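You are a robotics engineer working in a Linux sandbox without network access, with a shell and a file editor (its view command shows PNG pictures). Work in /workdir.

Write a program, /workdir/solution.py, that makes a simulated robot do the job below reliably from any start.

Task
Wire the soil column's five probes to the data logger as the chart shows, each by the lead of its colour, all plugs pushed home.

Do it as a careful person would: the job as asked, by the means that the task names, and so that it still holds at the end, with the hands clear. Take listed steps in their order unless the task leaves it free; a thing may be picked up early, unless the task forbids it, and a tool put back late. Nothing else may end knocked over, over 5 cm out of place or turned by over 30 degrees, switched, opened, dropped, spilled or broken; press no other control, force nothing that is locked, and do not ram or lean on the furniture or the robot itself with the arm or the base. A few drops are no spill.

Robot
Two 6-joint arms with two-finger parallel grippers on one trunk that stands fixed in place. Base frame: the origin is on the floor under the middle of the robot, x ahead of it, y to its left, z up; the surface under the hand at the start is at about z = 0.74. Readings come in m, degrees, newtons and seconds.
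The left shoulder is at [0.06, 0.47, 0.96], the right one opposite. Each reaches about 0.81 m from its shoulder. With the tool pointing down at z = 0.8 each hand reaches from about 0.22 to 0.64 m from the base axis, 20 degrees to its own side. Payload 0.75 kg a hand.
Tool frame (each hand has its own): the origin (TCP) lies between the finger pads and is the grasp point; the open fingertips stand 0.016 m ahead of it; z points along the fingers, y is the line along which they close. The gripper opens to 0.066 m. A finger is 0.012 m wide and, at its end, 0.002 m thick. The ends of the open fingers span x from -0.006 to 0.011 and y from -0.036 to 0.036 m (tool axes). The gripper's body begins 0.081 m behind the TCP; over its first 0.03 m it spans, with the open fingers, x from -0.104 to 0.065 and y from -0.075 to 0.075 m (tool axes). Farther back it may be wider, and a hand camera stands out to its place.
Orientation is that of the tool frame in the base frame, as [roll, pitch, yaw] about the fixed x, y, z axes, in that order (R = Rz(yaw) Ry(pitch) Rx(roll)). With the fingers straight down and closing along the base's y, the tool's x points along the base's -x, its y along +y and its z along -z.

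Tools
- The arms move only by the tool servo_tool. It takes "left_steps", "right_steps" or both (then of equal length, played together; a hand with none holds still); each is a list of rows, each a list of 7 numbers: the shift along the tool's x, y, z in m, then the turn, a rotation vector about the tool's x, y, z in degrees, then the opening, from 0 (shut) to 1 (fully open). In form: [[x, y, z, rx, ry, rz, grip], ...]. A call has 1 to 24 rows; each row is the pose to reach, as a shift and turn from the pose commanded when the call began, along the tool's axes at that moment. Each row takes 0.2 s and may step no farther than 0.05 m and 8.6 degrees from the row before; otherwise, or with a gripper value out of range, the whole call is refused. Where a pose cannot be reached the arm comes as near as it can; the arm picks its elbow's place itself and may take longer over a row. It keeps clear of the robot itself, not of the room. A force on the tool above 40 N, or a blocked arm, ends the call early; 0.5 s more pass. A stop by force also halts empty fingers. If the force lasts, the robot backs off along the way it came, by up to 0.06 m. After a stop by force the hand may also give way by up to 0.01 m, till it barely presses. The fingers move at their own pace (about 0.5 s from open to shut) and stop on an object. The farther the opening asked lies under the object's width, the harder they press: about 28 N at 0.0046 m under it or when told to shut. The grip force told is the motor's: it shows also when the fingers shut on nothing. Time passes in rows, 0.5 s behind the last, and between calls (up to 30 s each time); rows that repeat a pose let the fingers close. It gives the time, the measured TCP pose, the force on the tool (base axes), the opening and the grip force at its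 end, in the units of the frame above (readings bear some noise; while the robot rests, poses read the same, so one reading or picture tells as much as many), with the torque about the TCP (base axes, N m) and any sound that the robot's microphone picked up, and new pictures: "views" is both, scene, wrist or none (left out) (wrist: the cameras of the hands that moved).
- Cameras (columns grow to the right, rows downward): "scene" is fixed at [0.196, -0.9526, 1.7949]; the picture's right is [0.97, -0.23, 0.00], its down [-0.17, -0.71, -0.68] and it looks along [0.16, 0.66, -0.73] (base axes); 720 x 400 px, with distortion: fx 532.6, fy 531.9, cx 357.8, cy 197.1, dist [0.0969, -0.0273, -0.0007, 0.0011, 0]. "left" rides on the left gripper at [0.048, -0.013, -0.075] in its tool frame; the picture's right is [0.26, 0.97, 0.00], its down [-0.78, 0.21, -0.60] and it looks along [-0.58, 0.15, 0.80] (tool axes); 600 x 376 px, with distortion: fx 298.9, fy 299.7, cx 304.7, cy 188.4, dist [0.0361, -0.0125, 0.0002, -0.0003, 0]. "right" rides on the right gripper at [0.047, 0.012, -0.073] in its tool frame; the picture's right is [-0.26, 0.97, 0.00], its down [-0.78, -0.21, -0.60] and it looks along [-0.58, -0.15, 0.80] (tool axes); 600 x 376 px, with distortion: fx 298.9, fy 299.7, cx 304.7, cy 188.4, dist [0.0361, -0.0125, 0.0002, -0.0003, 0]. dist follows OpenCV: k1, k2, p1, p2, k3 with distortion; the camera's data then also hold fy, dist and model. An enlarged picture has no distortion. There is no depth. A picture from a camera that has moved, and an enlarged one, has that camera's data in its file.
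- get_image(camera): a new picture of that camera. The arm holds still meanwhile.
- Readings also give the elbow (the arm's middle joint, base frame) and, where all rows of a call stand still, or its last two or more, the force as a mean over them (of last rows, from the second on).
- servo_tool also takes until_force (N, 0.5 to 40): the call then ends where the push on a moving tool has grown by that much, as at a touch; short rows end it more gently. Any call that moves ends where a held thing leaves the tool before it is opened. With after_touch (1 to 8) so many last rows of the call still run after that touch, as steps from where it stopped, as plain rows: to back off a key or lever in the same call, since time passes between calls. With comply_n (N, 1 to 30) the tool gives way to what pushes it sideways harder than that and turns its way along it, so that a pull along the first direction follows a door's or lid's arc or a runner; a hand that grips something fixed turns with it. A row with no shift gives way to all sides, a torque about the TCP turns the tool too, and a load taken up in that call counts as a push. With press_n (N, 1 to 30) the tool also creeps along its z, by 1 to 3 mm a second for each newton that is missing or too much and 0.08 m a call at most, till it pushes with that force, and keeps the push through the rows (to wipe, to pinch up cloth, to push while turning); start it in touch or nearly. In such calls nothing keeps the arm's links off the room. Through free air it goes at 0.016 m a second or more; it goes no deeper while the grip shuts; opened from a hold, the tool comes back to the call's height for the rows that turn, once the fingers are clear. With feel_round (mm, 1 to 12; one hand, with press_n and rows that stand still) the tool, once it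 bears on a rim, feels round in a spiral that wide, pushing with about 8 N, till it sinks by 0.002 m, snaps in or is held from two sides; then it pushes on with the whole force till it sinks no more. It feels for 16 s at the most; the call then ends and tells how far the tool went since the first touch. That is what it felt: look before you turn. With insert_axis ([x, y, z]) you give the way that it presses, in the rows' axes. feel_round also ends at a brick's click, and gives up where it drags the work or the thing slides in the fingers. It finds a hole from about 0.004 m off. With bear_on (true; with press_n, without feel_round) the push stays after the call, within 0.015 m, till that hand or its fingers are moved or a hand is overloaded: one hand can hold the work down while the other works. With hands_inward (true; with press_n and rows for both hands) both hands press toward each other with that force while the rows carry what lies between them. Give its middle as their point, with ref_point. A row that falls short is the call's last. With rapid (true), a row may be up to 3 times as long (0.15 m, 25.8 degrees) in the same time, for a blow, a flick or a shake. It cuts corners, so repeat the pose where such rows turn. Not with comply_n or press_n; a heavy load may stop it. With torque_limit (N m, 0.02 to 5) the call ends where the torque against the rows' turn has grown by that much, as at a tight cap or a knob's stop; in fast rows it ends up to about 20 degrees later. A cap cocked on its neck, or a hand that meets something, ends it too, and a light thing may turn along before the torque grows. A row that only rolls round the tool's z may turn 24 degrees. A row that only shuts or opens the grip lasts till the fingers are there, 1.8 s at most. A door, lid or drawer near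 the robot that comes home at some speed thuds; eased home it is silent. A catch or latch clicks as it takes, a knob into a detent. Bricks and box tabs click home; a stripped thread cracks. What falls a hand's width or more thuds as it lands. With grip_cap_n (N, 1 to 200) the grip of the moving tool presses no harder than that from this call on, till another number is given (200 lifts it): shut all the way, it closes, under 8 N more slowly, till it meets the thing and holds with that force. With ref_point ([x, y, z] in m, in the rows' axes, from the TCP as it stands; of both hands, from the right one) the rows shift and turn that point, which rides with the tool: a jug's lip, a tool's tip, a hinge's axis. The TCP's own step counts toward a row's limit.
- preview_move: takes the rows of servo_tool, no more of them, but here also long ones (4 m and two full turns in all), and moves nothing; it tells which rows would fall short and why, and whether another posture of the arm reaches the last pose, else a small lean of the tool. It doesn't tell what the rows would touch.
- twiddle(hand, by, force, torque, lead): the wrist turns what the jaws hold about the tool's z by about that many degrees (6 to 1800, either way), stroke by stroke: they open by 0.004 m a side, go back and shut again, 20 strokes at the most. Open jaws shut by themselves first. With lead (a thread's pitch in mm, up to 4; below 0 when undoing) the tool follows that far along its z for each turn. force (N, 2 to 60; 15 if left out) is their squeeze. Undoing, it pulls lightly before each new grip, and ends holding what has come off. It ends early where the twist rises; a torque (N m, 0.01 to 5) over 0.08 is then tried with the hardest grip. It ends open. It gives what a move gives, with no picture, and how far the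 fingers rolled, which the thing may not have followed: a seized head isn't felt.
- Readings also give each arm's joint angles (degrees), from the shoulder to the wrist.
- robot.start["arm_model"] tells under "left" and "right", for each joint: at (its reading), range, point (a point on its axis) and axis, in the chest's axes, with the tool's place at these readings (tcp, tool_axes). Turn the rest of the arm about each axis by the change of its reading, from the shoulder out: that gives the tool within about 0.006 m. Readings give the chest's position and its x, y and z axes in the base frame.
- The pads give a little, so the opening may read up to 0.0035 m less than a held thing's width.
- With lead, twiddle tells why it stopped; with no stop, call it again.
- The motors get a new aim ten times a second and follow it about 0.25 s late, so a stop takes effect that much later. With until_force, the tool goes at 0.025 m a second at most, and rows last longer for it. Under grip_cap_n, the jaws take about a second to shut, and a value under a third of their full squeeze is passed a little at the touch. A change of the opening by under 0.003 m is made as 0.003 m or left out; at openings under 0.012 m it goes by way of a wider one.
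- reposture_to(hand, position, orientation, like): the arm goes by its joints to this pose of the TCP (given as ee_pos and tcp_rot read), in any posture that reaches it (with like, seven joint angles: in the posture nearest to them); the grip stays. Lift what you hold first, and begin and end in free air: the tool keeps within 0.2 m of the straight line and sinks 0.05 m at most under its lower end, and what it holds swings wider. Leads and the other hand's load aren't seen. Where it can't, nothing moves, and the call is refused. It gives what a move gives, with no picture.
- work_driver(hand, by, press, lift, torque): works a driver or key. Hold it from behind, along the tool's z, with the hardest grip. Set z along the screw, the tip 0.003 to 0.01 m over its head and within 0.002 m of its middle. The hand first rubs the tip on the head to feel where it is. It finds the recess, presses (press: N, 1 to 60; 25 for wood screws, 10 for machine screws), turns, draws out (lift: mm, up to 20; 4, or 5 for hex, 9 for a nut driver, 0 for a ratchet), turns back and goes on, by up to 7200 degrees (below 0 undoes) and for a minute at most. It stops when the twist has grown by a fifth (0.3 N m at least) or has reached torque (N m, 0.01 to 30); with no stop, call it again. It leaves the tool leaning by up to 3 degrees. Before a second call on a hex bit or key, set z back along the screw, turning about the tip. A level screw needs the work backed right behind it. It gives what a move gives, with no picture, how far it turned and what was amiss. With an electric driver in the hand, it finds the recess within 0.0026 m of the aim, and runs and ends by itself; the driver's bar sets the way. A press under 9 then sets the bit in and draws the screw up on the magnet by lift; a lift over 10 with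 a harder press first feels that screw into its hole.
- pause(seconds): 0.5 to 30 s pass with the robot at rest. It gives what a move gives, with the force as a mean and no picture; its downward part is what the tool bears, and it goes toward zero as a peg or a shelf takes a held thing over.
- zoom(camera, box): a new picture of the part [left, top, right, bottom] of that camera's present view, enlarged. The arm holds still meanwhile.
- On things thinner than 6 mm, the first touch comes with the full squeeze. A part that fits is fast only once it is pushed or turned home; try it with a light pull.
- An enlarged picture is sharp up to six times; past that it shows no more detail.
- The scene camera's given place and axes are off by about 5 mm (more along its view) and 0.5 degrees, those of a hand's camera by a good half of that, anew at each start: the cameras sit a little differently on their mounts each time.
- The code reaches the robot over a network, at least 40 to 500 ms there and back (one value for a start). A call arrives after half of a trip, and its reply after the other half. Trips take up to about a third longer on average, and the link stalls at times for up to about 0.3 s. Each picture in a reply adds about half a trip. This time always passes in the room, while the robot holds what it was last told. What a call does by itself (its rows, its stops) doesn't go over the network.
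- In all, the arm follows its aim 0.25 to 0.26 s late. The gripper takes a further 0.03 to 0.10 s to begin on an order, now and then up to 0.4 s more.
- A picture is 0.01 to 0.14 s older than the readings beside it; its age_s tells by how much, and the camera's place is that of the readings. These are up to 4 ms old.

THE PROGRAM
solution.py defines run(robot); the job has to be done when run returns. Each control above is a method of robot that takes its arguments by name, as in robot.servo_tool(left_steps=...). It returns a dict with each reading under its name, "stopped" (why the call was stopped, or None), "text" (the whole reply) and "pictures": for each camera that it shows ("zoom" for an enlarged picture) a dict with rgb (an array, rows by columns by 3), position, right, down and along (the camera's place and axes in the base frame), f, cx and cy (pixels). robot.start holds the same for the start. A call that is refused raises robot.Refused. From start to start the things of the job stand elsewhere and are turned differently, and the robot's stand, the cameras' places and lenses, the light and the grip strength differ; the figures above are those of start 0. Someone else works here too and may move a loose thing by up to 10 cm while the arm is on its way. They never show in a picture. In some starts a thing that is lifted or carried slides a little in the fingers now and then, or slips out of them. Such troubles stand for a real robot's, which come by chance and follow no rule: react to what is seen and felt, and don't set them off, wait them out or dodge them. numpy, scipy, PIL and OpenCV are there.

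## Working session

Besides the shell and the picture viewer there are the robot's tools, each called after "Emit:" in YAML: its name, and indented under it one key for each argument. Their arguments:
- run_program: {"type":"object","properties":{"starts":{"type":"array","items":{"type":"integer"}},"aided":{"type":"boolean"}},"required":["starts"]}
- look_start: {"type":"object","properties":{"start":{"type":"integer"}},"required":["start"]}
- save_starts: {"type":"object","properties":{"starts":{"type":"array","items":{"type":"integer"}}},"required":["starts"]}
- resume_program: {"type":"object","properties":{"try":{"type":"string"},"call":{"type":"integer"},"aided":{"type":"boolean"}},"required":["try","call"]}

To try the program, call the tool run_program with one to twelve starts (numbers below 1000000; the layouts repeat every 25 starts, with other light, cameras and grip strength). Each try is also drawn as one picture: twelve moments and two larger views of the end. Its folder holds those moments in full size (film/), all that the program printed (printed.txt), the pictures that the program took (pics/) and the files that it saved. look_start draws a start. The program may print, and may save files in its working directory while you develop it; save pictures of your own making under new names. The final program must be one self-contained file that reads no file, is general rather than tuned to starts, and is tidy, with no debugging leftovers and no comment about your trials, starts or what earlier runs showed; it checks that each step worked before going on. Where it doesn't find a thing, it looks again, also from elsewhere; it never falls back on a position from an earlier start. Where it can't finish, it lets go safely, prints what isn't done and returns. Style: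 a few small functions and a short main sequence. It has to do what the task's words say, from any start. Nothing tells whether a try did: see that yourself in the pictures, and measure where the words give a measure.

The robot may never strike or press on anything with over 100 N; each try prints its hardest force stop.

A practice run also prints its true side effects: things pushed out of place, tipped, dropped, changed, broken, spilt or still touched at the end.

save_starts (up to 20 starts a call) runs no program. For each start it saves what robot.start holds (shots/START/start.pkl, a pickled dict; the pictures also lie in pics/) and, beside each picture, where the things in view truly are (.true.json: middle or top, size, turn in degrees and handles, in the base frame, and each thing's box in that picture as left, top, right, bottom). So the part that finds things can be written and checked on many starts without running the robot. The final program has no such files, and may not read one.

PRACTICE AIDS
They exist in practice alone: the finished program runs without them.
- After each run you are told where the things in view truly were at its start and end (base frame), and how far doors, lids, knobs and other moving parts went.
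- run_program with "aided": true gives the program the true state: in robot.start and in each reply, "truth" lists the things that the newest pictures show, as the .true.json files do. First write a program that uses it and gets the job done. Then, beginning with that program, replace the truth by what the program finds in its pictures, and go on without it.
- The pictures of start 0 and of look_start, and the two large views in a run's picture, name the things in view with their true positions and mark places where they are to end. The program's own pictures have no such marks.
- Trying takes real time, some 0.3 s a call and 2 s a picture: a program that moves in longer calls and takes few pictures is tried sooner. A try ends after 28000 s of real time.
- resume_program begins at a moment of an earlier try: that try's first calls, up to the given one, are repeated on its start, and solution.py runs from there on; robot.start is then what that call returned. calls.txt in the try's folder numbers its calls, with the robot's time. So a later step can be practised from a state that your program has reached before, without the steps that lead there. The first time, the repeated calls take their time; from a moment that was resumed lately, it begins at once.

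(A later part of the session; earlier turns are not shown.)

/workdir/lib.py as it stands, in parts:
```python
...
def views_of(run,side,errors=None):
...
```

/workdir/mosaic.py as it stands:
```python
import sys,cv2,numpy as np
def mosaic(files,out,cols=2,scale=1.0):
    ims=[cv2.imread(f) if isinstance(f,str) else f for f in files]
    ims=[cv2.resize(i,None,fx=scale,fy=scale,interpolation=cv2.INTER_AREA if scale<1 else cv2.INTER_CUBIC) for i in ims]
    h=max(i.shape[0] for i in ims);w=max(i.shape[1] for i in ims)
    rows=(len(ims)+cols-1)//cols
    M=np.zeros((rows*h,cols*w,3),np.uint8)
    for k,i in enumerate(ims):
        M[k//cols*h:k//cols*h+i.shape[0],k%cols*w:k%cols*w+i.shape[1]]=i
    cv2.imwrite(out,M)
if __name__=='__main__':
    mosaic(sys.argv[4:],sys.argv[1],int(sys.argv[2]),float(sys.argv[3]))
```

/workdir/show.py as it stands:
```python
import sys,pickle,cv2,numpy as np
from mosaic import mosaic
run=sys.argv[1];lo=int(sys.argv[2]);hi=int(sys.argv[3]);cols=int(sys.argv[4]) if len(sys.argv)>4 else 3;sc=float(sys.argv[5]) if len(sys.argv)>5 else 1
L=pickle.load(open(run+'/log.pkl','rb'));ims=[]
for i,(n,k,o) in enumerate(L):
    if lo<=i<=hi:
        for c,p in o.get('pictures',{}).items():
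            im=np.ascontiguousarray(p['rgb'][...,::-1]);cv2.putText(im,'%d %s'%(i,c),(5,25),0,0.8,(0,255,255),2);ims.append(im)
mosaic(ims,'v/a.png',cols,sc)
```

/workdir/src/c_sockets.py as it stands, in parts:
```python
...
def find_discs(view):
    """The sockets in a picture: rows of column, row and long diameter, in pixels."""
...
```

```bash
cd /workdir; cat src/d_plugs.py; cat e6.py
```

```text
# ---------------------------------------------------------------- plugs

def tint(rgb, colour):
    """How strongly each pixel shows this colour."""
    red, green, blue = np.moveaxis(rgb.astype(np.float32), -1, 0)
    if colour == "white":
        return np.minimum(np.minimum(red, green), 1.2 * blue)
    strength = {"red": red - green - np.abs(green - blue),
                "yellow": np.minimum(red, green) - 1.3 * blue - np.maximum(red - 1.5 * green, 0),
                "green": 1.5 * (green - np.maximum(red, blue)),
                "blue": 1.3 * (blue - np.maximum(red, green))}[colour]
    return np.maximum(strength, 0)


def rim(x, radius):
    turn = np.linspace(0, 2 * np.pi, 36, endpoint=False)
    return np.c_[np.full(len(turn), x), radius * np.cos(turn), radius * np.sin(turn)]


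BARREL = np.vstack([rim(end * (PLUG_HALF - back), PLUG_RADIUS - inset)
                    for end in (-1, 1) for back, inset in ((0, 0.0007), (0.0007, 0))])
DISC = np.vstack([rim(0, SOCKET_RADIUS), rim(0.0006, SOCKET_RADIUS)])


class Part:
    """A plug (its barrel's middle) or a socket (its mouth); x points the way the pin goes in."""

    def __init__(self, middle, axes, quality=0.0):
        self.middle, self.axes, self.quality = middle, axes, quality

    @property
    def pin(self):
        return self.axes[:, 0]

    def at(self, distance):
        """Points on the plug's axis, so far ahead of its middle."""
        return self.middle + np.multiply.outer(distance, self.pin)

    def carried(self, place, axes):
        """This plug, given in the frame of a hand, when the hand has that pose."""
        return Part(place + axes @ self.middle, axes @ self.axes, self.quality)

    def seen_from(self, place, axes):
        return Part((self.middle - place) @ axes, axes.T @ self.axes, self.quality)


def outline(view, shape, plug, count=64):
    """Evenly spaced points of the barrel's outline (plug's frame), with their normals in the picture."""
    pixels = view.project(plug.middle + shape @ plug.axes.T)
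    hull = cv2.convexHull(pixels.astype(np.float32), returnPoints=False).ravel()
    hull = np.r_[hull, hull[0]]
    edges = np.diff(pixels[hull], axis=0)
    run = np.r_[0, np.cumsum(np.linalg.norm(edges, axis=1))]
    marks = np.linspace(0, run[-1], count, endpoint=False)
    points = np.column_stack([np.interp(marks, run, values) for values in shape[hull].T])
    normals = unit(edges[np.searchsorted(run, marks, side="right") - 1])[:, ::-1] * [1, -1]
    return points, normals


def fit_outline(view, strength, shape, guess, spread, reaches=(0.004, 0.003, 0.002, 0.001)):
    """Lay the barrel's outline on the edges of its colour.  spread: how far it may shift, pitch and yaw."""
    def moved(change):
        return Part(guess.middle + guess.axes @ change[:3], guess.axes @ rot([0, *change[3:]]))

    def pixels(change, points):
        plug = moved(change)
        return view.project(plug.middle + points @ plug.axes.T)

    scale = view.focal[0] / np.linalg.norm(guess.middle - view.place)
    noise = max(0.5, 0.00015 * scale)
    change, spread = np.zeros(5), np.array(spread)
    for reach in reaches:
        points, normals = outline(view, shape, moved(change))
        starts = pixels(change, points)
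        steps = np.linspace(-1, 1, 41) * max(reach * scale, 3)
        profile = sample_at(strength, starts[:, None] + normals[:, None] * steps[:, None])
        fall = np.clip(profile[:, :-4] - profile[:, 4:], 0, None)
        weights = np.clip(fall - 0.6 * fall.max(1, keepdims=True), 0, None) + 1e-6
        peak = steps[2:-2][fall.argmax(1)]
        weights *= np.abs(steps[2:-2] - peak[:, None]) < 3.5
        edges = starts + normals * (weights @ steps[2:-2] / weights.sum(1))[:, None]
        inner = np.median(profile[:, :8])
        good = (profile[:, :20].max(1) - profile[:, 20:].min(1) > 0.3 * inner + 5) & view.shows(edges, 1)

        def misses(change):
            return ((pixels(change, points) - edges) * normals).sum(1)[good] / noise

        change = least_squares(lambda change: np.r_[misses(change), 2 * change / spread], change, x_scale=spread,
                               loss="cauchy", f_scale=max(reach * scale / noise / 4, 1.5), max_nfev=8).x
    plug = moved(change)
    plug.quality = np.sum(np.abs(misses(change)) < 2.5) / len(points)
    return plug


def top_view(view, xs, ys, height):
    """The picture as seen from straight above, on a level plane; rows follow xs, columns ys."""
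    grid = np.stack(np.broadcast_arrays(xs[:, None], ys[None], height), -1)
    return view.sample(grid), grid


def barrel_kernels(cell):
    along, across = np.meshgrid(*[np.arange(-0.021, 0.0211, cell)] * 2, indexing="ij")
    for heading in range(0, 180, 15):
        x, y = np.abs(rot([0, 0, -np.radians(heading)])[:2, :2] @ [along.ravel(), across.ravel()])
        inside, beside = (x < 0.014) & (y < 0.0065), (x < 0.014) & (y > 0.011) & (y < 0.015)
        yield heading, (inside / inside.sum() - beside / beside.sum()).reshape(along.shape).astype(np.float32)


def pin_evidence(view, strength, plug):
    """Above zero where the bright pin is ahead of the barrel and the black boot and the cord behind it."""
    def along(image, distances):
        pixels = view.project(plug.at(np.array(distances))[:, None] + np.outer([-0.001, 0, 0.001], plug.axes[:, 1]))
        return np.where(view.shows(pixels), sample_at(image, pixels), np.nan).max(1)

    inner = np.nanmedian(np.r_[along(strength, [-0.008, 0, 0.008]), 1])
    cord, bright = np.array([0.032, 0.035, 0.038]), np.array([0.022, 0.0235, 0.025])
    grey = view.rgb.min(2).astype(np.float32)
    ends = [np.nan_to_num(along(strength, -end * cord) / inner).clip(0, 0.8).mean()
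            + np.nan_to_num(along(grey, end * bright) / 200, nan=0.3).clip(0, 0.8).mean() for end in (1, -1)]
    return ends[0] - ends[1]


def find_plugs(view, colour, front):
    """The plugs of one colour that lie on the bench before the line x = front, the clearest first."""
    cell = 0.0015
    xs, ys = np.arange(0.15, front + 0.05, cell), view.place[1] + np.arange(-0.4, 0.4, cell)
    top, grid = top_view(view, xs, ys, BENCH_Z + PLUG_RADIUS)
    top, strength = tint(top, colour), cv2.GaussianBlur(tint(view.rgb, colour), (0, 0), 0.6)
    headings, responses = zip(*[(heading, cv2.filter2D(top, -1, kernel)) for heading, kernel in barrel_kernels(cell)])
    best = np.max(responses, axis=0) * (unit(view.place - grid)[..., 2] > 0.45)
    plugs = []
    for _ in range(8):
        row, column = np.unravel_index(best.argmax(), best.shape)
        if best[row, column] < 25:
            break
        cv2.circle(best, (int(column), int(row)), int(0.016 / cell), 0, -1)
        heading = headings[np.argmax([response[row, column] for response in responses])]
        guess = Part(grid[row, column], rot([0, 0, np.radians(heading)]))
        plug = fit_outline(view, strength, BARREL, guess, [0.02, 0.02, 0.003, 0.04, 0.4])
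        evidence = pin_evidence(view, strength, plug)
        if evidence < 0:
            plug.axes = plug.axes * [-1, -1, 1]
        plug.evidence = abs(evidence); plug.resp = np.max(responses, axis=0)[row, column]
        if plug.quality > 0.3 and all(np.linalg.norm(plug.middle - other.middle) > 0.01 for other in plugs):
            plugs.append(plug)
    return sorted(plugs, key=lambda plug: -plug.quality)



def settle(arm, place, axes, tolerance=0.001, tries=3):
    for _ in range(tries):
        arm.move(place, axes)
        if np.linalg.norm(arm.pose()[0] - place) < tolerance:
            break

def zoom_on(arm, view, points, margin):
    px = view.project(points)
    low, high = px.min(0) - margin, px.max(0) + margin
    half = max((high - low)[0] / 600, (high - low)[1] / 376) * np.array([300, 188])
    mid = np.clip((low + high) / 2, half, np.array([600, 376]) - half)
    return arm.look(np.r_[mid - half, mid + half])

def now(arm, view):
    import copy
    v = copy.copy(view); v.joints = arm.joints; v.update(arm.errors); return v

def fit_socket(view, guess):
    value = cv2.GaussianBlur(view.rgb.max(2).astype(np.float32), (0, 0), 0.6)
    return fit_outline(view, value.max() - value, DISC, guess, [0.003, 0.01, 0.01, 0.005, 0.005], (0.003,0.002,0.001))

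def main(robot):
    arm = Arm(robot, 'right')
    sockets, views = survey_sockets(arm)
    say('sockets', np.array([s.middle for s in sockets]).T)
    colour='blue'
    T=[t for e in LOG for t in e[2].get('truth',[]) if t['name'].startswith(colour) and 'plug' in t['name'] and t['centre'][1]<0]
    c=np.array(T[-1]['centre']); say(T[-1])
    axes=tool_axes(-70,10)
    view=arm.look_from(aim(views[-1],c,(300,80),0.17,axes),axes)
    plugs=[p for p in find_plugs(view,colour,0.55) if np.linalg.norm(p.middle-c)<0.03]
    plug=plugs[0]; say('plug',plug.middle,heading_of(plug.pin),plug.quality,plug.evidence)
    HELD=np.array([-0.001,0,0.008])
    axes=tool_axes(heading_of(plug.pin),15)
    arm.opening=0.032
    view=arm.look_from(plug.middle-axes@HELD+0.03*UP,axes)
    plug=fit_outline(view,cv2.GaussianBlur(tint(view.rgb,colour),(0,0),0.6),BARREL,plug,[0.01,0.01,0.003,0.01,0.2])
    say('plug',plug.middle,heading_of(plug.pin),plug.quality)
    axes=tool_axes(heading_of(plug.pin),15)
    arm.move(plug.middle-axes@HELD+0.012*UP,axes)
    arm.move(plug.middle-axes@HELD-0.008*UP,axes,until_force=6,step=0.005)
    arm.grip(0)
    held=plug.seen_from(*arm.pose()); say('held',held.middle,held.pin,arm.width)
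    arm.move(arm.pose()[0]+0.06*UP,axes)
    held.middle[1]=0
    v=zoom_on(arm,now(arm,view),held.carried(*arm.pose()).at(np.array([-0.015,0.03])),25)
    held=fit_outline(v,cv2.GaussianBlur(tint(v.rgb,colour),(0,0),1),BARREL,held.carried(*arm.pose()),[0.005,0.002,0.004,0.05,0.03]).seen_from(*arm.pose())
    say('held',held.middle,held.pin,held.quality)
    socket=sockets[4]
    def hand_for(gap,off=(0,0)):
        base=tool_axes(heading_of(socket.pin),15,10)
        turn=np.cross(base@held.pin,socket.pin)
        axes=rot(turn)@base
        return socket.at(-gap-PIN-PLUG_HALF)-axes@held.middle+np.r_[0,off]/1000,axes
    def tip(): return ((held.carried(*arm.pose()).at(PIN+PLUG_HALF)-socket.middle)*1000).round(1)
    def zoom(): return zoom_on(arm,now(arm,view),np.vstack([held.carried(*arm.pose()).at(np.array([-0.015])),socket.middle]),25)
    def push(d):
        axis=socket.pin@arm.pose()[1]
        o=arm.send([[*(axis*d),0,0,0,0]]*1)
        say('   push',len(LOG)-1,d,tip(),arm.force,arm.width,[l for l in o['text'].split('\n') if not l.startswith(('left_','right','chest','t:','truth'))])
    p,R=hand_for(0.07)
    arm.move(p+0.02*UP,R)
    for off in ((0,0),(0,1.5),(1.5,0),(0,-1.5),(0,2.5)):
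        for gap in (0.04,0.02):
            arm.move(*hand_for(gap))
            v=zoom()
            s=fit_socket(v,socket)
            h=fit_outline(v,cv2.GaussianBlur(tint(v.rgb,colour),(0,0),1),BARREL,held.carried(*arm.pose()),[0.003,0.002,0.003,0.1,0.03]).seen_from(*arm.pose())
            say('gap',gap,'socket',s.middle,s.quality,'held',h.middle,h.pin,h.quality)
            if s.quality>0.5: socket=Part(s.middle,socket.axes)
            if h.quality>0.5 and gap==0.04: held=h
        for gap in (0.01,0.006,0.003,0.001):
            arm.move(*hand_for(gap,off))
        say('OFFSET',off,tip());zoom()
        n=12 if off==(0,0) else 6
        for k in range(n): push(0.002)
        zoom()
        for k in range(n//2+5): push(-0.004)
        if arm.width<0.005: break
        arm.play=-arm.play
        arm.move(*hand_for(0.05))
```

```bash
cd /workdir; cat e7.py | head -120; for s in 11 19 21 1; do echo == $s; cut -c1-220 runs/014_start$s/out.txt | head -40; done
```

```text
def variant(robot):
    def row(d=(0,0,0),t=(0,0,0)):
        R=arm.pose()[1];return [*(np.array(d)/1000@R),*(np.array(t,float)@R),0]
    for k in range(5):
        rep(arm.send([row((2.5,0,0.4 if k<3 else 0.8))]))
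    for k in range(8):
        rep(arm.send([row((1.8,0,0.75))]),k%2==1)
    for k in range(18):
        rep(arm.send([row((-2.2,0,-0.7 if k<8 else 0))]))
        if tip()[0]<4:break
== 11
   1 r to [ 0.27 -0.47  1.03] err [-0.4  1.3  0. ] [ 0.9 -0.2  0.1] F [5.1 0.8 2.6] w 0.0659 t 3.4 
   2 l to [0.38 0.22 0.92] err [-1.   0.  -0.4] [-0.3  0.1  0.3] F [ 3.4 -5.6 -2.1] w 0.0659 t 6.5 
   3 l to [0.4785 0.1471 0.9239] err [-0.8  0.8 -2.4] [ 0.7  0.3 -0.1] F [-5.6  5.6 -0.9] w 0.0659 t 8.1 
   4 l to [0.454  0.2309 0.9239] err [ 1.1 -0.8 -3.5] [0.2 0.5 0. ] F [ 6.2 -4.3 -1.9] w 0.0659 t 9.3 
   5 l to [0.44 0.22 0.92] err [-0.9  1.2 -0.8] [ 0.2 -0.  -0.3] F [ 6.1 -4.5 -2.5] w 0.0659 t 10.2 
   6 l to [0.4571 0.2744 0.9237] err [-0.8 -0.4  1.4] [-0.   0.  -0.2] F [ 7.2 -5.5 -1.4] w 0.0659 t 11.3 
   7 l to [0.4658 0.2728 0.9238] err [-0.5  1.4  1.8] [-0.3 -0.3  0. ] F [-5.4  2.9  0.9] w 0.0659 t 12.1 
   8 l to [0.38 0.32 0.92] err [2.2 1.2 3.2] [-0.3 -0.7 -0.1] F [ 5.4 -4.3 -1.3] w 0.0659 t 13.5 
   9 l to [0.4666 0.2837 0.9241] err [-2.6 -2.3  0.8] [-0.2 -0.1 -0.3] F [-4.7  2.6 -1. ] w 0.0659 t 14.9 
   10 l to [0.4618 0.3047 0.9239] err [ 1.4 -0.7 -0.5] [-0.4  0.2 -0.1] F [ 6.7 -4.  -1. ] w 0.0659 t 15.8 
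   11 l to [0.38 0.12 0.92] err [ 2.7  4.  -0.9] [ 0.4 -0.4  0.4] F [-3.5  6.3  0.2] w 0.0659 t 18.0 
   12 l to [0.4778 0.0494 0.9237] err [ 0.2 -1.2 -1.2] [ 0.4 -0.3 -0.1] F [-6.5  7.6 -1.2] w 0.0659 t 19.6 
   13 l to [0.449  0.1569 0.924 ] err [ 1.4 -0.4 -3.7] [-0.3  0.4  0.3] F [ 5.2 -6.5 -2. ] w 0.0659 t 21.2 
   14 l to [0.44 0.32 0.92] err [ 0.5 -0.3  3.2] [-0.7  0.  -0.2] F [ 5.9 -3.6 -0.6] w 0.0659 t 23.1 
   15 l to [0.4707 0.2735 0.9239] err [-0.4  2.6  3.4] [-0.4 -0.2  0.4] F [-5.3  4.4  0.2] w 0.0659 t 24.1 
   16 l to [0.4621 0.3028 0.9239] err [ 3.  -2.2  0.6] [ 0.2 -0.2 -0.2] F [ 6.4 -3.5 -2. ] w 0.0659 t 24.9 
   17 l to [0.44 0.12 0.92] err [-1.5  3.3 -3.1] [ 0.5 -0.1  0.2] F [-4.9  6.3  0. ] w 0.0659 t 26.9 
   18 l to [0.4577 0.1691 0.9239] err [-0.2 -1.6 -0.8] [0.1 0.1 0.1] F [ 5.4 -6.5 -2.9] w 0.0659 t 28.2 
   19 l to [0.4487 0.2665 0.9238] err [ 0.  -2.1  1.1] [-0.6  0.  -0.2] F [ 6.  -5.4  0. ] w 0.0659 t 29.8 
   20 l to [0.33 0.22 0.92] err [1.9 1.4 2.4] [-0.3 -0.7 -0.1] F [ 4.6 -4.6 -1.5] w 0.0659 t 31.6 
   21 l to [0.4973 0.0537 0.9238] err [-2.2  2.8 -2.9] [0.4 0.2 0.4] F [-6.2  6.8 -0.8] w 0.0659 t 34.2 
   22 l to [0.4463 0.1873 0.9241] err [ 2.3 -2.7 -0.6] [ 0.  -0.2 -0.1] F [ 5.4 -5.1 -1.7] w 0.0659 t 36.0 
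Traceback (most recent call last):
  File "solution.py", line 583, in run
    main(Rec(robot))
    ~~~~^^^^^^^^^^^^
  File "solution.py", line 595, in main
    sockets,views=survey_sockets(arm)
                  ~~~~~~~~~~~~~~^^^^^
  File "solution.py", line 389, in survey_sockets
    row = find_row(arm, views)
  File "solution.py", line 383, in find_row
    raise Trouble(f"the {arm.side} hand's sockets were not found")
<run_path>.Trouble: the left hand's sockets were not found

== 19
   1 r to [ 0.27 -0.47  1.03] err [-2.5  0.4  0. ] [ 1.1 -0.2 -0.1] F [5.2 0.  3.5] w 0.0661 t 4.1 
   2 l to [0.38 0.22 0.92] err [ 0.6 -0.1  0.2] [0.1 0.  0.2] F [ 6.  -6.1 -0.7] w 0.0661 t 7.5 
   3 l to [0.4524 0.2192 0.925 ] err [-2.5  0.1 -1.6] [ 0.   0.3 -0.5] F [-5.9  3.8  1.3] w 0.0661 t 8.9 
   4 l to [0.5392 0.3488 0.8818] err [ 0.7 -3.3 -2. ] [-0.7  0.2 -0.2] F [-7.9 -0.5  0.8] w 0.0661 t 12.2 
   5 l to [0.5926 0.3512 0.8903] err [-0.  -1.9 -4.3] [-0.7  0.6  0.1] F [-11.4  -0.2  -0.5] w 0.0661 t 14.4 
   6 l to [0.5339 0.2917 0.9025] err [-0.   1.  -8.6] [ 0.6  0.8 -0.4] F [ 9.2 -3.9 -1.8] w 0.0661 t 17.2 
   7 l to [0.5842 0.3306 0.9229] err [-1.5  0.5  3.3] [ 0.1 -0.3 -0.1] F [-12.    2.4  -2.7] w 0.0661 t 19.7 
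   8 l to [0.5495 0.2997 0.9163] err [ 1.7  0.4 -3.2] [0.2 0.2 0.1] F [10.5 -3.9  0.2] w 0.0661 t 21.8 
   9 l to [0.5503 0.2545 0.8807] err [0.4 0.1 2.9] [-0.1 -0.3  0.1] F [ 3.5 -1.2  2.8] w 0.0661 t 24.1 
   10 l to [0.5497 0.3878 0.8834] err [-2.4 -1.3 -2.2] [-0.8  0.3 -0.1] F [ 8.6 -1.4 -1.3] w 0.0661 t 26.1 
left cal [ 0.    0.58  0.41 -3.96 -0.64  2.24] [-3.6 -1.7  4.3] [ 0.07 -0.13 -0.13] [0.5916 0.2945 0.7879 1.1892] 18 [0.44 1.82] [4, 2, 1, 2, 0, 2, 4, 3]
   11 l to [0.38   0.0945 0.98  ] err [ 0.2  2.5 -6.2] [ 1.5 -0.4  0.3] F [-0.2  1.5 -4.2] w 0.0661 t 30.1 
scan 13
   13 l to [0.33 0.12 0.98] err [0.  0.7 2.5] [-0.2 -0.6  0.3] F [-9.  8. -3.] w 0.0661 t 34.8 
   14 l to [0.33 0.27 0.98] err [ 1.5 -1.5  0.7] [-0.4  0.2 -0.4] F [ 7.2 -4.4  1.6] w 0.0661 t 36.6 
   15 l to [0.33 0.42 0.98] err [-2.4  0.7 -0.6] [-0.7  0.  -0.3] F [ 7.7 -2.1  0.4] w 0.0661 t 38.7 
   16 l to [0.33 0.57 0.98] err [-2.5  0.5 -2.1] [-1.1  0.5  0.1] F [-7.4 -2.5 -1.7] w 0.0661 t 40.7 
   17 l to [0.27 0.47 1.03] err [-1.6  2.9 -0.4] [ 0.3 -0.4  0.2] F [5.8 0.  3.3] w 0.0661 t 42.5 
   18 r to [ 0.38 -0.15  0.92] err [-2.  -1.8 -4.8] [-1.   0.1  0. ] F [-3.1 -5.6  0.6] w 0.0661 t 47.2 
   19 r to [ 0.4786 -0.1482  0.9247] err [-1.2  2.6 -4.8] [0.  0.1 0.4] F [-4.6 -4.1 -0.2] w 0.0661 t 48.9 
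   20 r to [ 0.5549 -0.2216  0.8841] err [-0.2  1.9 -5.8] [0.  0.5 0.4] F [-7.4 -2.4  0.5] w 0.0661 t 51.5 
   21 r to [ 0.5851 -0.2247  0.8926] err [ 0.1  1.6 -6.1] [ 0.2  0.8 -0. ] F [-11.3  -2.5   0.3] w 0.0661 t 53.7 
   22 r to [ 0.5267 -0.1693  0.9056] err [  0.8  -0.4 -12.3] [-0.5  1.1  0.1] F [ 8.1  7.5 -0.6] w 0.0661 t 56.2 
   23 r to [ 0.5778 -0.1949  0.92  ] err [-0.1  0.3  4. ] [ 0.2 -0.4  0.2] F [-5.7 -3.2 -1.4] w 0.0661 t 58.9 
   24 r to [ 0.5467 -0.1772  0.9143] err [-2.  -1.8 -5. ] [-0.6  0.7  0.2] F [ 9.3  5.7 -0.8] w 0.0661 t 61.0 
   25 r to [ 0.5458 -0.1557  0.8803] err [ 0.3 -0.4  0.7] [ 0.2 -0.1 -0.4] F [ 8.9  5.6 -0.9] w 0.0661 t 63.4 
   26 r to [ 0.5478 -0.239   0.8825] err [-1.   0.8  1.4] [ 0.5 -0.2  0.3] F [ 7.3  3.4 -2.1] w 0.0661 t 64.8 
right cal [-0.01 -0.66  0.37  2.3   1.5  -2.63] [ 0.7 -0.3 -1.2] [-0.91 -1.22 -0.31] [ 0.5842 -0.1792  0.792   2.2446] 9 [2.02 5.12] [5, 2, 2, 0, 0, 0, 0, 0]
Traceback (most recent call last):
  File "solution.py", line 583, in run
    main(Rec(robot))
    ~~~~^^^^^^^^^^^^
  File "solution.py", line 595, in main
    sockets,views=survey_sockets(arm)
                  ~~~~~~~~~~~~~~^^^^^
  File "solution.py", line 404, in survey_sockets
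    raise Trouble("the arm could not be calibrated")
<run_path>.Trouble: the arm could not be calibrated

== 21
   1 r to [ 0.27 -0.47  1.03] err [ 0.7 -1.5 -1.6] [ 1. -0.  0.] F [5.9 0.4 3.6] w 0.066 t 4.6 
   2 l to [0.38 0.22 0.92] err [ 0.5 -0.1 -1.5] [0.1 0.1 0.1] F [ 1.3 -0.3  3.6] w 0.066 t 8.4 
   3 l to [0.4376 0.2568 0.9243] err [ 0.1 -0.3 -1.7] [ 0.1  0.2 -0. ] F [-5.5  3.7 -0.1] w 0.066 t 9.8 
   4 l to [0.428  0.3619 0.9242] err [-0.  -0.3 -1.4] [-0.4  0.3 -0.1] F [ 5.9 -2.6 -1. ] w 0.066 t 12.0 
   5 l to [0.44 0.22 0.92] err [ 0.4  3.9 -0.3] [ 0.7 -0.1  0.2] F [-4.5  4.5  0.7] w 0.066 t 14.2 
   6 l to [0.4322 0.3277 0.9244] err [-0.8 -2.5 -0.4] [ 0.3 -0.1 -0. ] F [ 6.6 -3.8 -1. ] w 0.066 t 15.9 
   7 l to [0.4138 0.3914 0.9242] err [1.6 0.4 0.9] [-0.2  0.   0.1] F [ 7.  -2.2 -2.4] w 0.066 t 18.0 
   8 l to [0.38 0.32 0.92] err [ 0.8  4.6 -0.4] [ 0.  -0.2  0.4] F [ 6.9 -2.2 -1.5] w 0.066 t 20.4 
   9 l to [0.4141 0.3258 0.9246] err [-2.3 -1.3 -2.9] [ 0.4  0.2 -0.4] F [-5.   2.5  0.2] w 0.066 t 21.6 
   10 l to [0.4157 0.3925 0.9244] err [ 0.1 -1.   0.6] [-0.4  0.2 -0.1] F [ 5.8 -3.4 -1.4] w 0.066 t 23.9 
   11 l to [0.38 0.12 0.92] err [ 0.7  4.1 -3.9] [ 0.9 -0.   0.4] F [-2.6  6.  -0.4] w 0.066 t 27.1 
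   12 l to [0.4316 0.008  0.9246] err [-0.2  3.4 -4.8] [ 1.  -0.4  0.2] F [-4.2  8.4  0.1] w 0.066 t 28.9 
   13 l to [0.433  0.0094 0.9245] err [-0.6 -2.7 -2.6] [ 0.2  0.3 -0.2] F [-1.8  1.4 -3. ] w 0.066 t 29.9 
   14 l to [0.44 0.32 0.92] err [ 2.  -5.6  1.5] [-1.4  0.1 -0.1] F [ 6.  -4.1 -0.6] w 0.066 t 33.2 
   15 l to [0.414  0.3905 0.9246] err [ 1.4 -1.1  1.7] [-0.8 -0.7 -0.2] F [ 6.9 -2.1 -0.8] w 0.066 t 35.3 
   16 l to [0.4001 0.4128 0.9244] err [-0.4  1.1 -0.5] [-0.3 -0.2  0.3] F [ 6.3  0.2 -3.2] w 0.066 t 36.7 
   17 l to [0.44 0.12 0.92] err [ 0.4  5.2 -7.7] [1.1 0.4 0.4] F [-4.1  5.   0.3] w 0.066 t 39.9 
   18 l to [0.4417 0.3002 0.9241] err [ 0.8 -3.2 -3.1] [ 0.2  0.4 -0.1] F [ 6.5 -4.3 -1.4] w 0.066 t 42.1 
   19 l to [0.4198 0.3936 0.9244] err [-2.1  1.3  2.1] [-0.2 -0.6 -0.1] F [ 7.3 -1.6 -0.7] w 0.066 t 44.4 
   20 l to [0.33 0.22 0.92] err [ 1.3  4.9 -0.7] [ 0.3 -0.4  1. ] F [-2.9  5.1  0.3] w 0.066 t 47.8 
   21 l to [0.4488 0.2182 0.9241] err [-0.5  1.   1. ] [ 0.3 -0.1  0.2] F [-5.   3.3  1.4] w 0.066 t 49.6 
   22 l to [0.4305 0.3284 0.9245] err [ 1.4 -3.3  1.1] [-0.3  0.3 -0.2] F [ 5.9 -3.  -0.5] w 0.066 t 51.2 
Traceback (most recent call last):
  File "solution.py", line 583, in run
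    main(Rec(robot))
    ~~~~^^^^^^^^^^^^
  File "solution.py", line 595, in main
    sockets,views=survey_sockets(arm)
                  ~~~~~~~~~~~~~~^^^^^
  File "solution.py", line 389, in survey_sockets
    row = find_row(arm, views)
  File "solution.py", line 383, in find_row
    raise Trouble(f"the {arm.side} hand's sockets were not found")
<run_path>.Trouble: the left hand's sockets were not found

== 1
   1 r to [ 0.27 -0.47  1.03] err [-2.1  1.5 -1. ] [0.5 0.1 0.1] F [5.2 0.5 1.2] w 0.066 t 2.6 
   2 l to [0.38 0.22 0.92] err [ 0.9 -0.3  0.1] [-0.2  0.4  0.1] F [ 4.5 -5.8 -1.5] w 0.066 t 5.9 
   3 l to [0.503  0.2499 0.8848] err [-2.6  0.7 -2.2] [ 0.   0.3 -0.1] F [-7.4  2.5  1. ] w 0.066 t 9.0 
   4 l to [0.5368 0.2384 0.8931] err [ 1.5  0.3 -1.1] [-0.3 -0.1  0.1] F [-9.8  2.3 -0.6] w 0.066 t 10.9 
   5 l to [0.4924 0.1794 0.9064] err [ 0.2  2.  -6.4] [ 0.4  0.4 -0.2] F [ 7.7 -6.8 -0.4] w 0.066 t 13.2 
   6 l to [0.5424 0.2176 0.9213] err [ 0.3 -0.2  3.7] [-0.1 -0.5 -0.2] F [-12.6   5.8  -3.1] w 0.066 t 15.5 
   7 l to [0.5085 0.1875 0.9148] err [ 1.6  0.1 -5.5] [0.  0.6 0.1] F [ 9.1 -6.6 -1. ] w 0.066 t 17.4 
   8 l to [0.5101 0.141  0.8802] err [-2.3 -0.6  2. ] [ 0.1 -0.2  0.3] F [ 8.3 -6.3 -2.1] w 0.066 t 19.4 
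   9 l to [0.5104 0.274  0.883 ] err [ 0.7 -2.7  2. ] [-0.6 -0.2 -0.7] F [ 8.  -3.6 -1.3] w 0.066 t 21.2 
left cal [ 0.    0.14  0.07 -1.27 -1.59 -2.06] [ 0.2  0.8 -2.7] [ 0.08 -0.04  0.05] [0.547  0.1849 0.7944 0.3122] 17 [0.17 0.44] [3, 3, 0, 2, 0, 2, 4, 3]
   10 l to [0.38 0.04 0.98] err [-1.6  2.8  7.2] [-0.  -0.9  0.3] F [-0.9  4.2 -2.7] w 0.066 t 24.4 
scan 12
   12 l to [0.33 0.12 0.98] err [-0.4  0.2  4.1] [-0.2 -0.6 -0.1] F [-8.3  7.6 -2.2] w 0.066 t 28.6 
   13 l to [0.33 0.27 0.98] err [-0.7 -2.2 -2.8] [-0.4 -0.1  0.3] F [ 8.1 -4.4  0.8] w 0.066 t 30.4 
   14 l to [0.33 0.42 0.98] err [-1.1 -0.4 -2.2] [-0.5  0.3  0.2] F [ 7.  -1.2  0.2] w 0.066 t 32.2 
   15 l to [0.33 0.57 0.98] err [-2.4  0.8 -0.9] [-0.9  0.6 -0.4] F [-8.  -2.7 -2.1] w 0.066 t 34.0 
   16 l to [0.27 0.47 1.03] err [0.7 2.  0.6] [ 0.  -0.1  0.2] F [5.8 0.8 3.9] w 0.066 t 35.5 
   17 r to [ 0.38 -0.15  0.92] err [-0.  -0.3 -1.7] [-0.5 -0.3 -0.2] F [-3.2 -4.2  0.4] w 0.066 t 40.2 
   18 r to [ 0.4946 -0.2921  0.8806] err [-0.   2.7 -5.3] [0.2 0.7 0.4] F [-6.  -1.9  2.2] w 0.066 t 43.7 
   19 r to [ 0.5331 -0.3016  0.8969] err [ 1.1  0.6 -5.8] [ 0.1  0.3 -0.2] F [-7.2 -1.3  1.1] w 0.066 t 45.6 
   20 r to [ 0.4845 -0.2398  0.909 ] err [ -0.6  -1.2 -10.5] [-0.5  1.1  0.2] F [ 6.5  5.5 -2.1] w 0.066 t 48.0 
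   21 r to [ 0.5331 -0.2662  0.9215] err [-0.3  0.8  4.7] [ 0.2 -0.5  0.3] F [-9.7 -3.5 -1.3] w 0.066 t 50.3 
   22 r to [ 0.4988 -0.248   0.915 ] err [-0.3  0.7 -4.5] [-0.1  0.6  0. ] F [ 6.2  4.  -1. ] w 0.066 t 52.1 
   23 r to [ 0.4985 -0.2286  0.88  ] err [ 0.2 -1.5  0.9] [-0.1 -0.1 -0.3] F [ 7.1  3.8 -2.8] w 0.066 t 54.2 
   24 r to [ 0.5007 -0.3115  0.88  ] err [-0.3  1.1  1.2] [ 0.4 -0.1  0.3] F [ 7.2  2.4 -2.6] w 0.066 t 55.6 
right cal [ 0.    0.28  0.05 -1.4   1.4   0.95] [-0.   1.3 -3.6] [0.1  0.12 0.03] [ 0.5361 -0.2451  0.7931 -0.4826] 22 [0.23 0.58] [5, 2, 0, 4, 0, 3, 5, 3]
scan 25
   25 r to [ 0.33 -0.12  0.98] err [ 1.7 -2.4  4.2] [ 0.  -1.  -0.1] F [-6.  -6.3 -2.7] w 0.066 t 58.5 
   26 r to [ 0.33 -0.27  0.98] err [-0.   2.5 -2.6] [-0.1  0.3  0.1] F [6.6 3.7 0.6] w 0.066 t 60.3 
   27 r to [ 0.33 -0.42  0.98] err [-3.6  0.1 -0. ] [ 0.5 -0.   0. ] F [7.1 0.6 0.7] w 0.066 t 62.1 
   28 r to [ 0.33 -0.57  0.98] err [-2.4 -0.4 -0.2] [ 0.8 -0.1  0.1] F [-5.5  2.  -1.6] w 0.066 t 63.9 
   29 r to [ 0.27 -0.47  1.03] err [ 0.7 -3.9  1.8] [ 0.1 -0.1 -0.1] F [ 5.3 -0.2  3.4] w 0.066 t 65.5 
```

```bash
cd /workdir; python3 show.py runs/014_start11 0 14 3 0.8; cat t10.py | head -60
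```

```text
from lib import *
def colour_of(v,d):
    t=np.linspace(0,6.28,16);px=d[:2]+0.68*d[2]*np.c_[np.cos(t),np.sin(t)]
    c=np.median([sample_at(v.rgb[...,k].astype(float),px) for k in range(3)],1)
    s=[tint(c,k) for k in COLOURS[:4]]
    return int(np.argmax(s)) if max(s)>0.2*c.max() else 4
for run in ('runs/005_start0','runs/005_start8','runs/005_start21','runs/007_start12','runs/007_start19'):
    a,V=views_of(run,'left');V=[v for v in V if not v.zoom]
    S=[(v,[(colour_of(v,d),d[:2]) for d in find_discs(v)]) for v in V]
    shift=camera_shift(V)
    for free in (0,1):
        expected=np.r_[np.zeros(6),shift,np.zeros(3),0.55,0.25,0.793,0,0.06,np.zeros(15)]
        spread=np.r_[np.radians([0.3,1,1,2,2,2]),[0.0005]*3,np.radians([0.3]*3),0.1,0.1,0.02,5,0.01,[0.01 if free else 1e-6]*15]
        def mis(g):
            so=socket_row(g[12:16],g[16])+g[17:].reshape(5,3);r=[]
            for v,p in S:
                v.update(g[:12]);r+=[v.project(so[n])-px for n,px in p]
            return np.ravel(r)
        g=expected
        for it in range(2):
            g=least_squares(lambda g:np.r_[mis(g)/0.4,(g-expected)/spread],g,x_scale=spread,loss='soft_l1' if it==0 else 'linear').x
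            m=np.linalg.norm(mis(g).reshape(-1,2),axis=1)
            k=iter(m);S=[(v,[q for q in p if next(k)<4]) for v,p in S]
        print(run,len(m),np.percentile(m,[50,90]).round(2),np.degrees(g[:6]).round(2),(g[6:9]*1000).round(1),g[12:17])
        if free: print((socket_row(g[12:16],g[16])+g[17:].reshape(5,3)).T)
```

View /workdir/v/a.png

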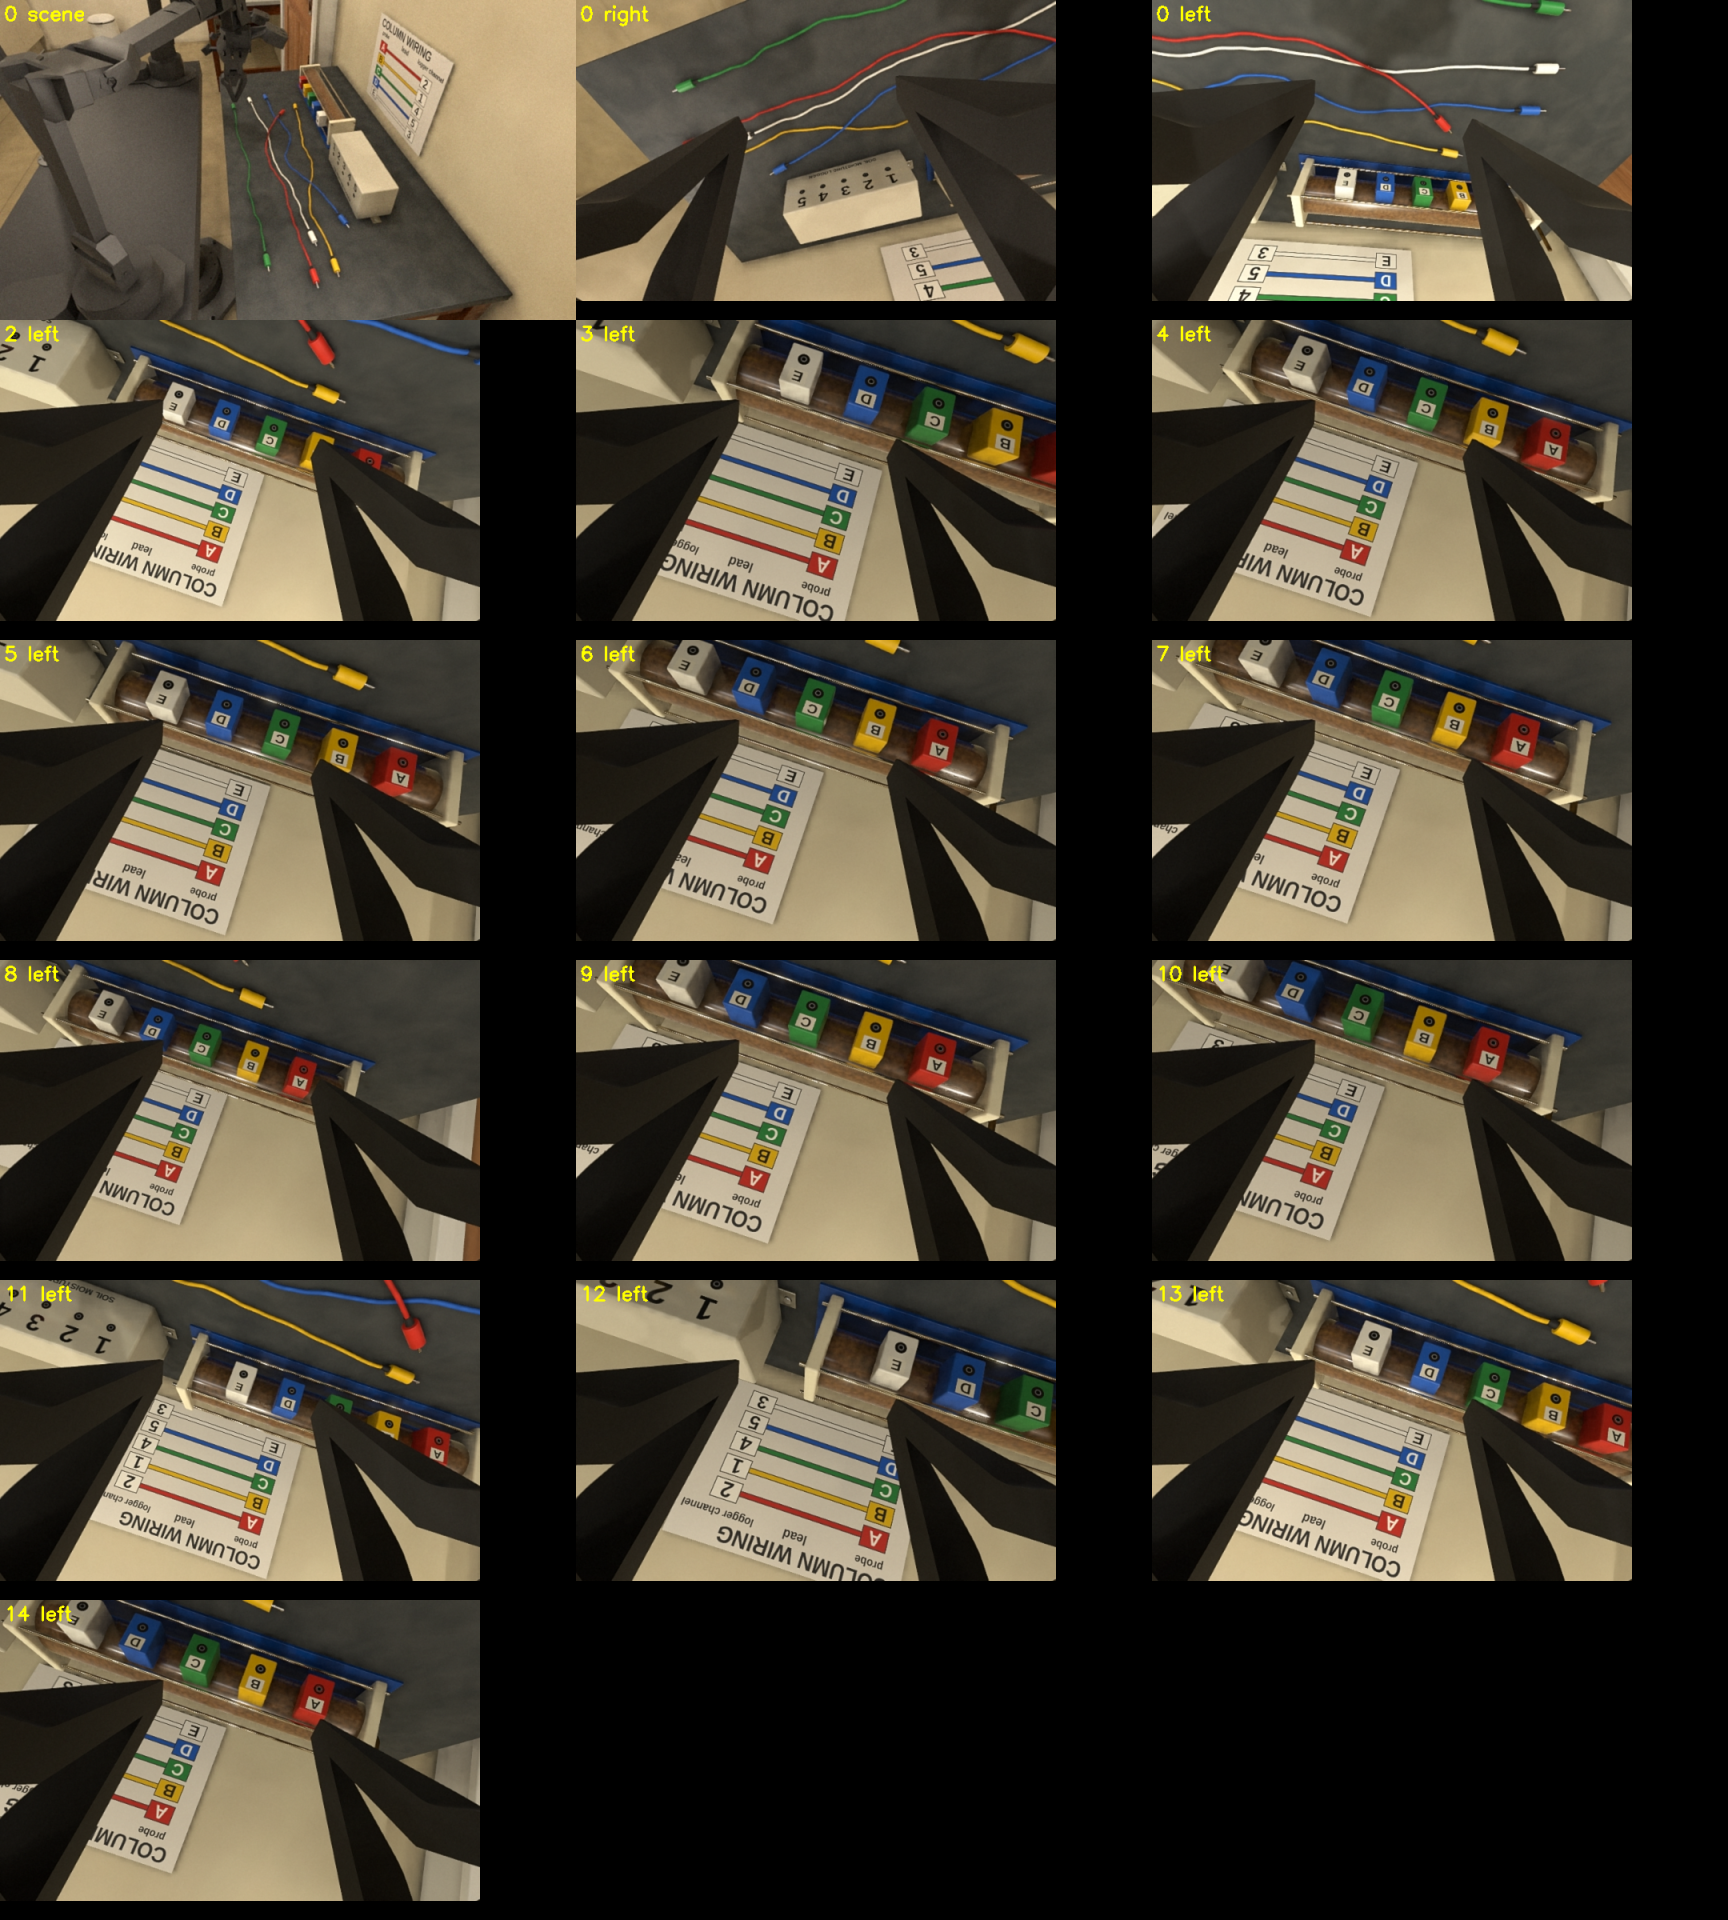

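```bash
cd /workdir; cat > t16.py <<'E'
from lib import *
import sys
for run,side in (('runs/014_start11','left'),('runs/014_start21','left'),('runs/014_start19','right'),('runs/014_start19','left')):
    a,V=views_of(run,side)
    print(run,side,[(v.call,len(find_discs(v))) for v in V if not v.zoom])
ims=[]
for run,side,calls in (('runs/014_start11','left',(5,9)),('runs/014_start21','left',(6,9)),('runs/014_start19','right',(19,20,21,22,23,24,25,26))):
    a,V=views_of(run,side)
    for v in V:
        if v.call in calls:
            im=cv2.resize(v.rgb[:220,:,::-1],None,fx=1.6,fy=1.6,interpolation=cv2.INTER_CUBIC)
            for d in find_discs(v): cv2.circle(im,(int(d[0]*1.6),int(d[1]*1.6)),int(d[2]*1.3),(255,0,255),1)
            ims.append(im)
mosaic(ims,'v/a.png',2,1)
E
python3 t16.py
```

```text
runs/014_start11 left [(0, 0), (2, 5), (3, 4), (4, 5), (5, 5), (6, 5), (7, 4), (8, 5), (9, 4), (10, 4), (11, 8), (12, 4), (13, 5), (14, 5), (15, 4), (16, 4), (17, 6), (18, 5), (19, 5), (20, 6), (21, 3), (22, 5)]
runs/014_start21 left [(0, 0), (2, 2), (3, 5), (4, 3), (5, 4), (6, 4), (7, 3), (8, 4), (9, 4), (10, 3), (11, 4), (12, 4), (13, 4), (14, 4), (15, 3), (16, 3), (17, 3), (18, 4), (19, 3), (20, 5), (21, 4), (22, 4)]
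runs/014_start19 right [(0, 0), (18, 5), (19, 5), (20, 3), (21, 2), (22, 4), (23, 0), (24, 3), (25, 5), (26, 2)]
runs/014_start19 left [(0, 3), (2, 4), (3, 5), (4, 3), (5, 1), (6, 2), (7, 0), (8, 2), (9, 4), (10, 3), (11, 4), (13, 0), (14, 1), (15, 0), (16, 1)]
```

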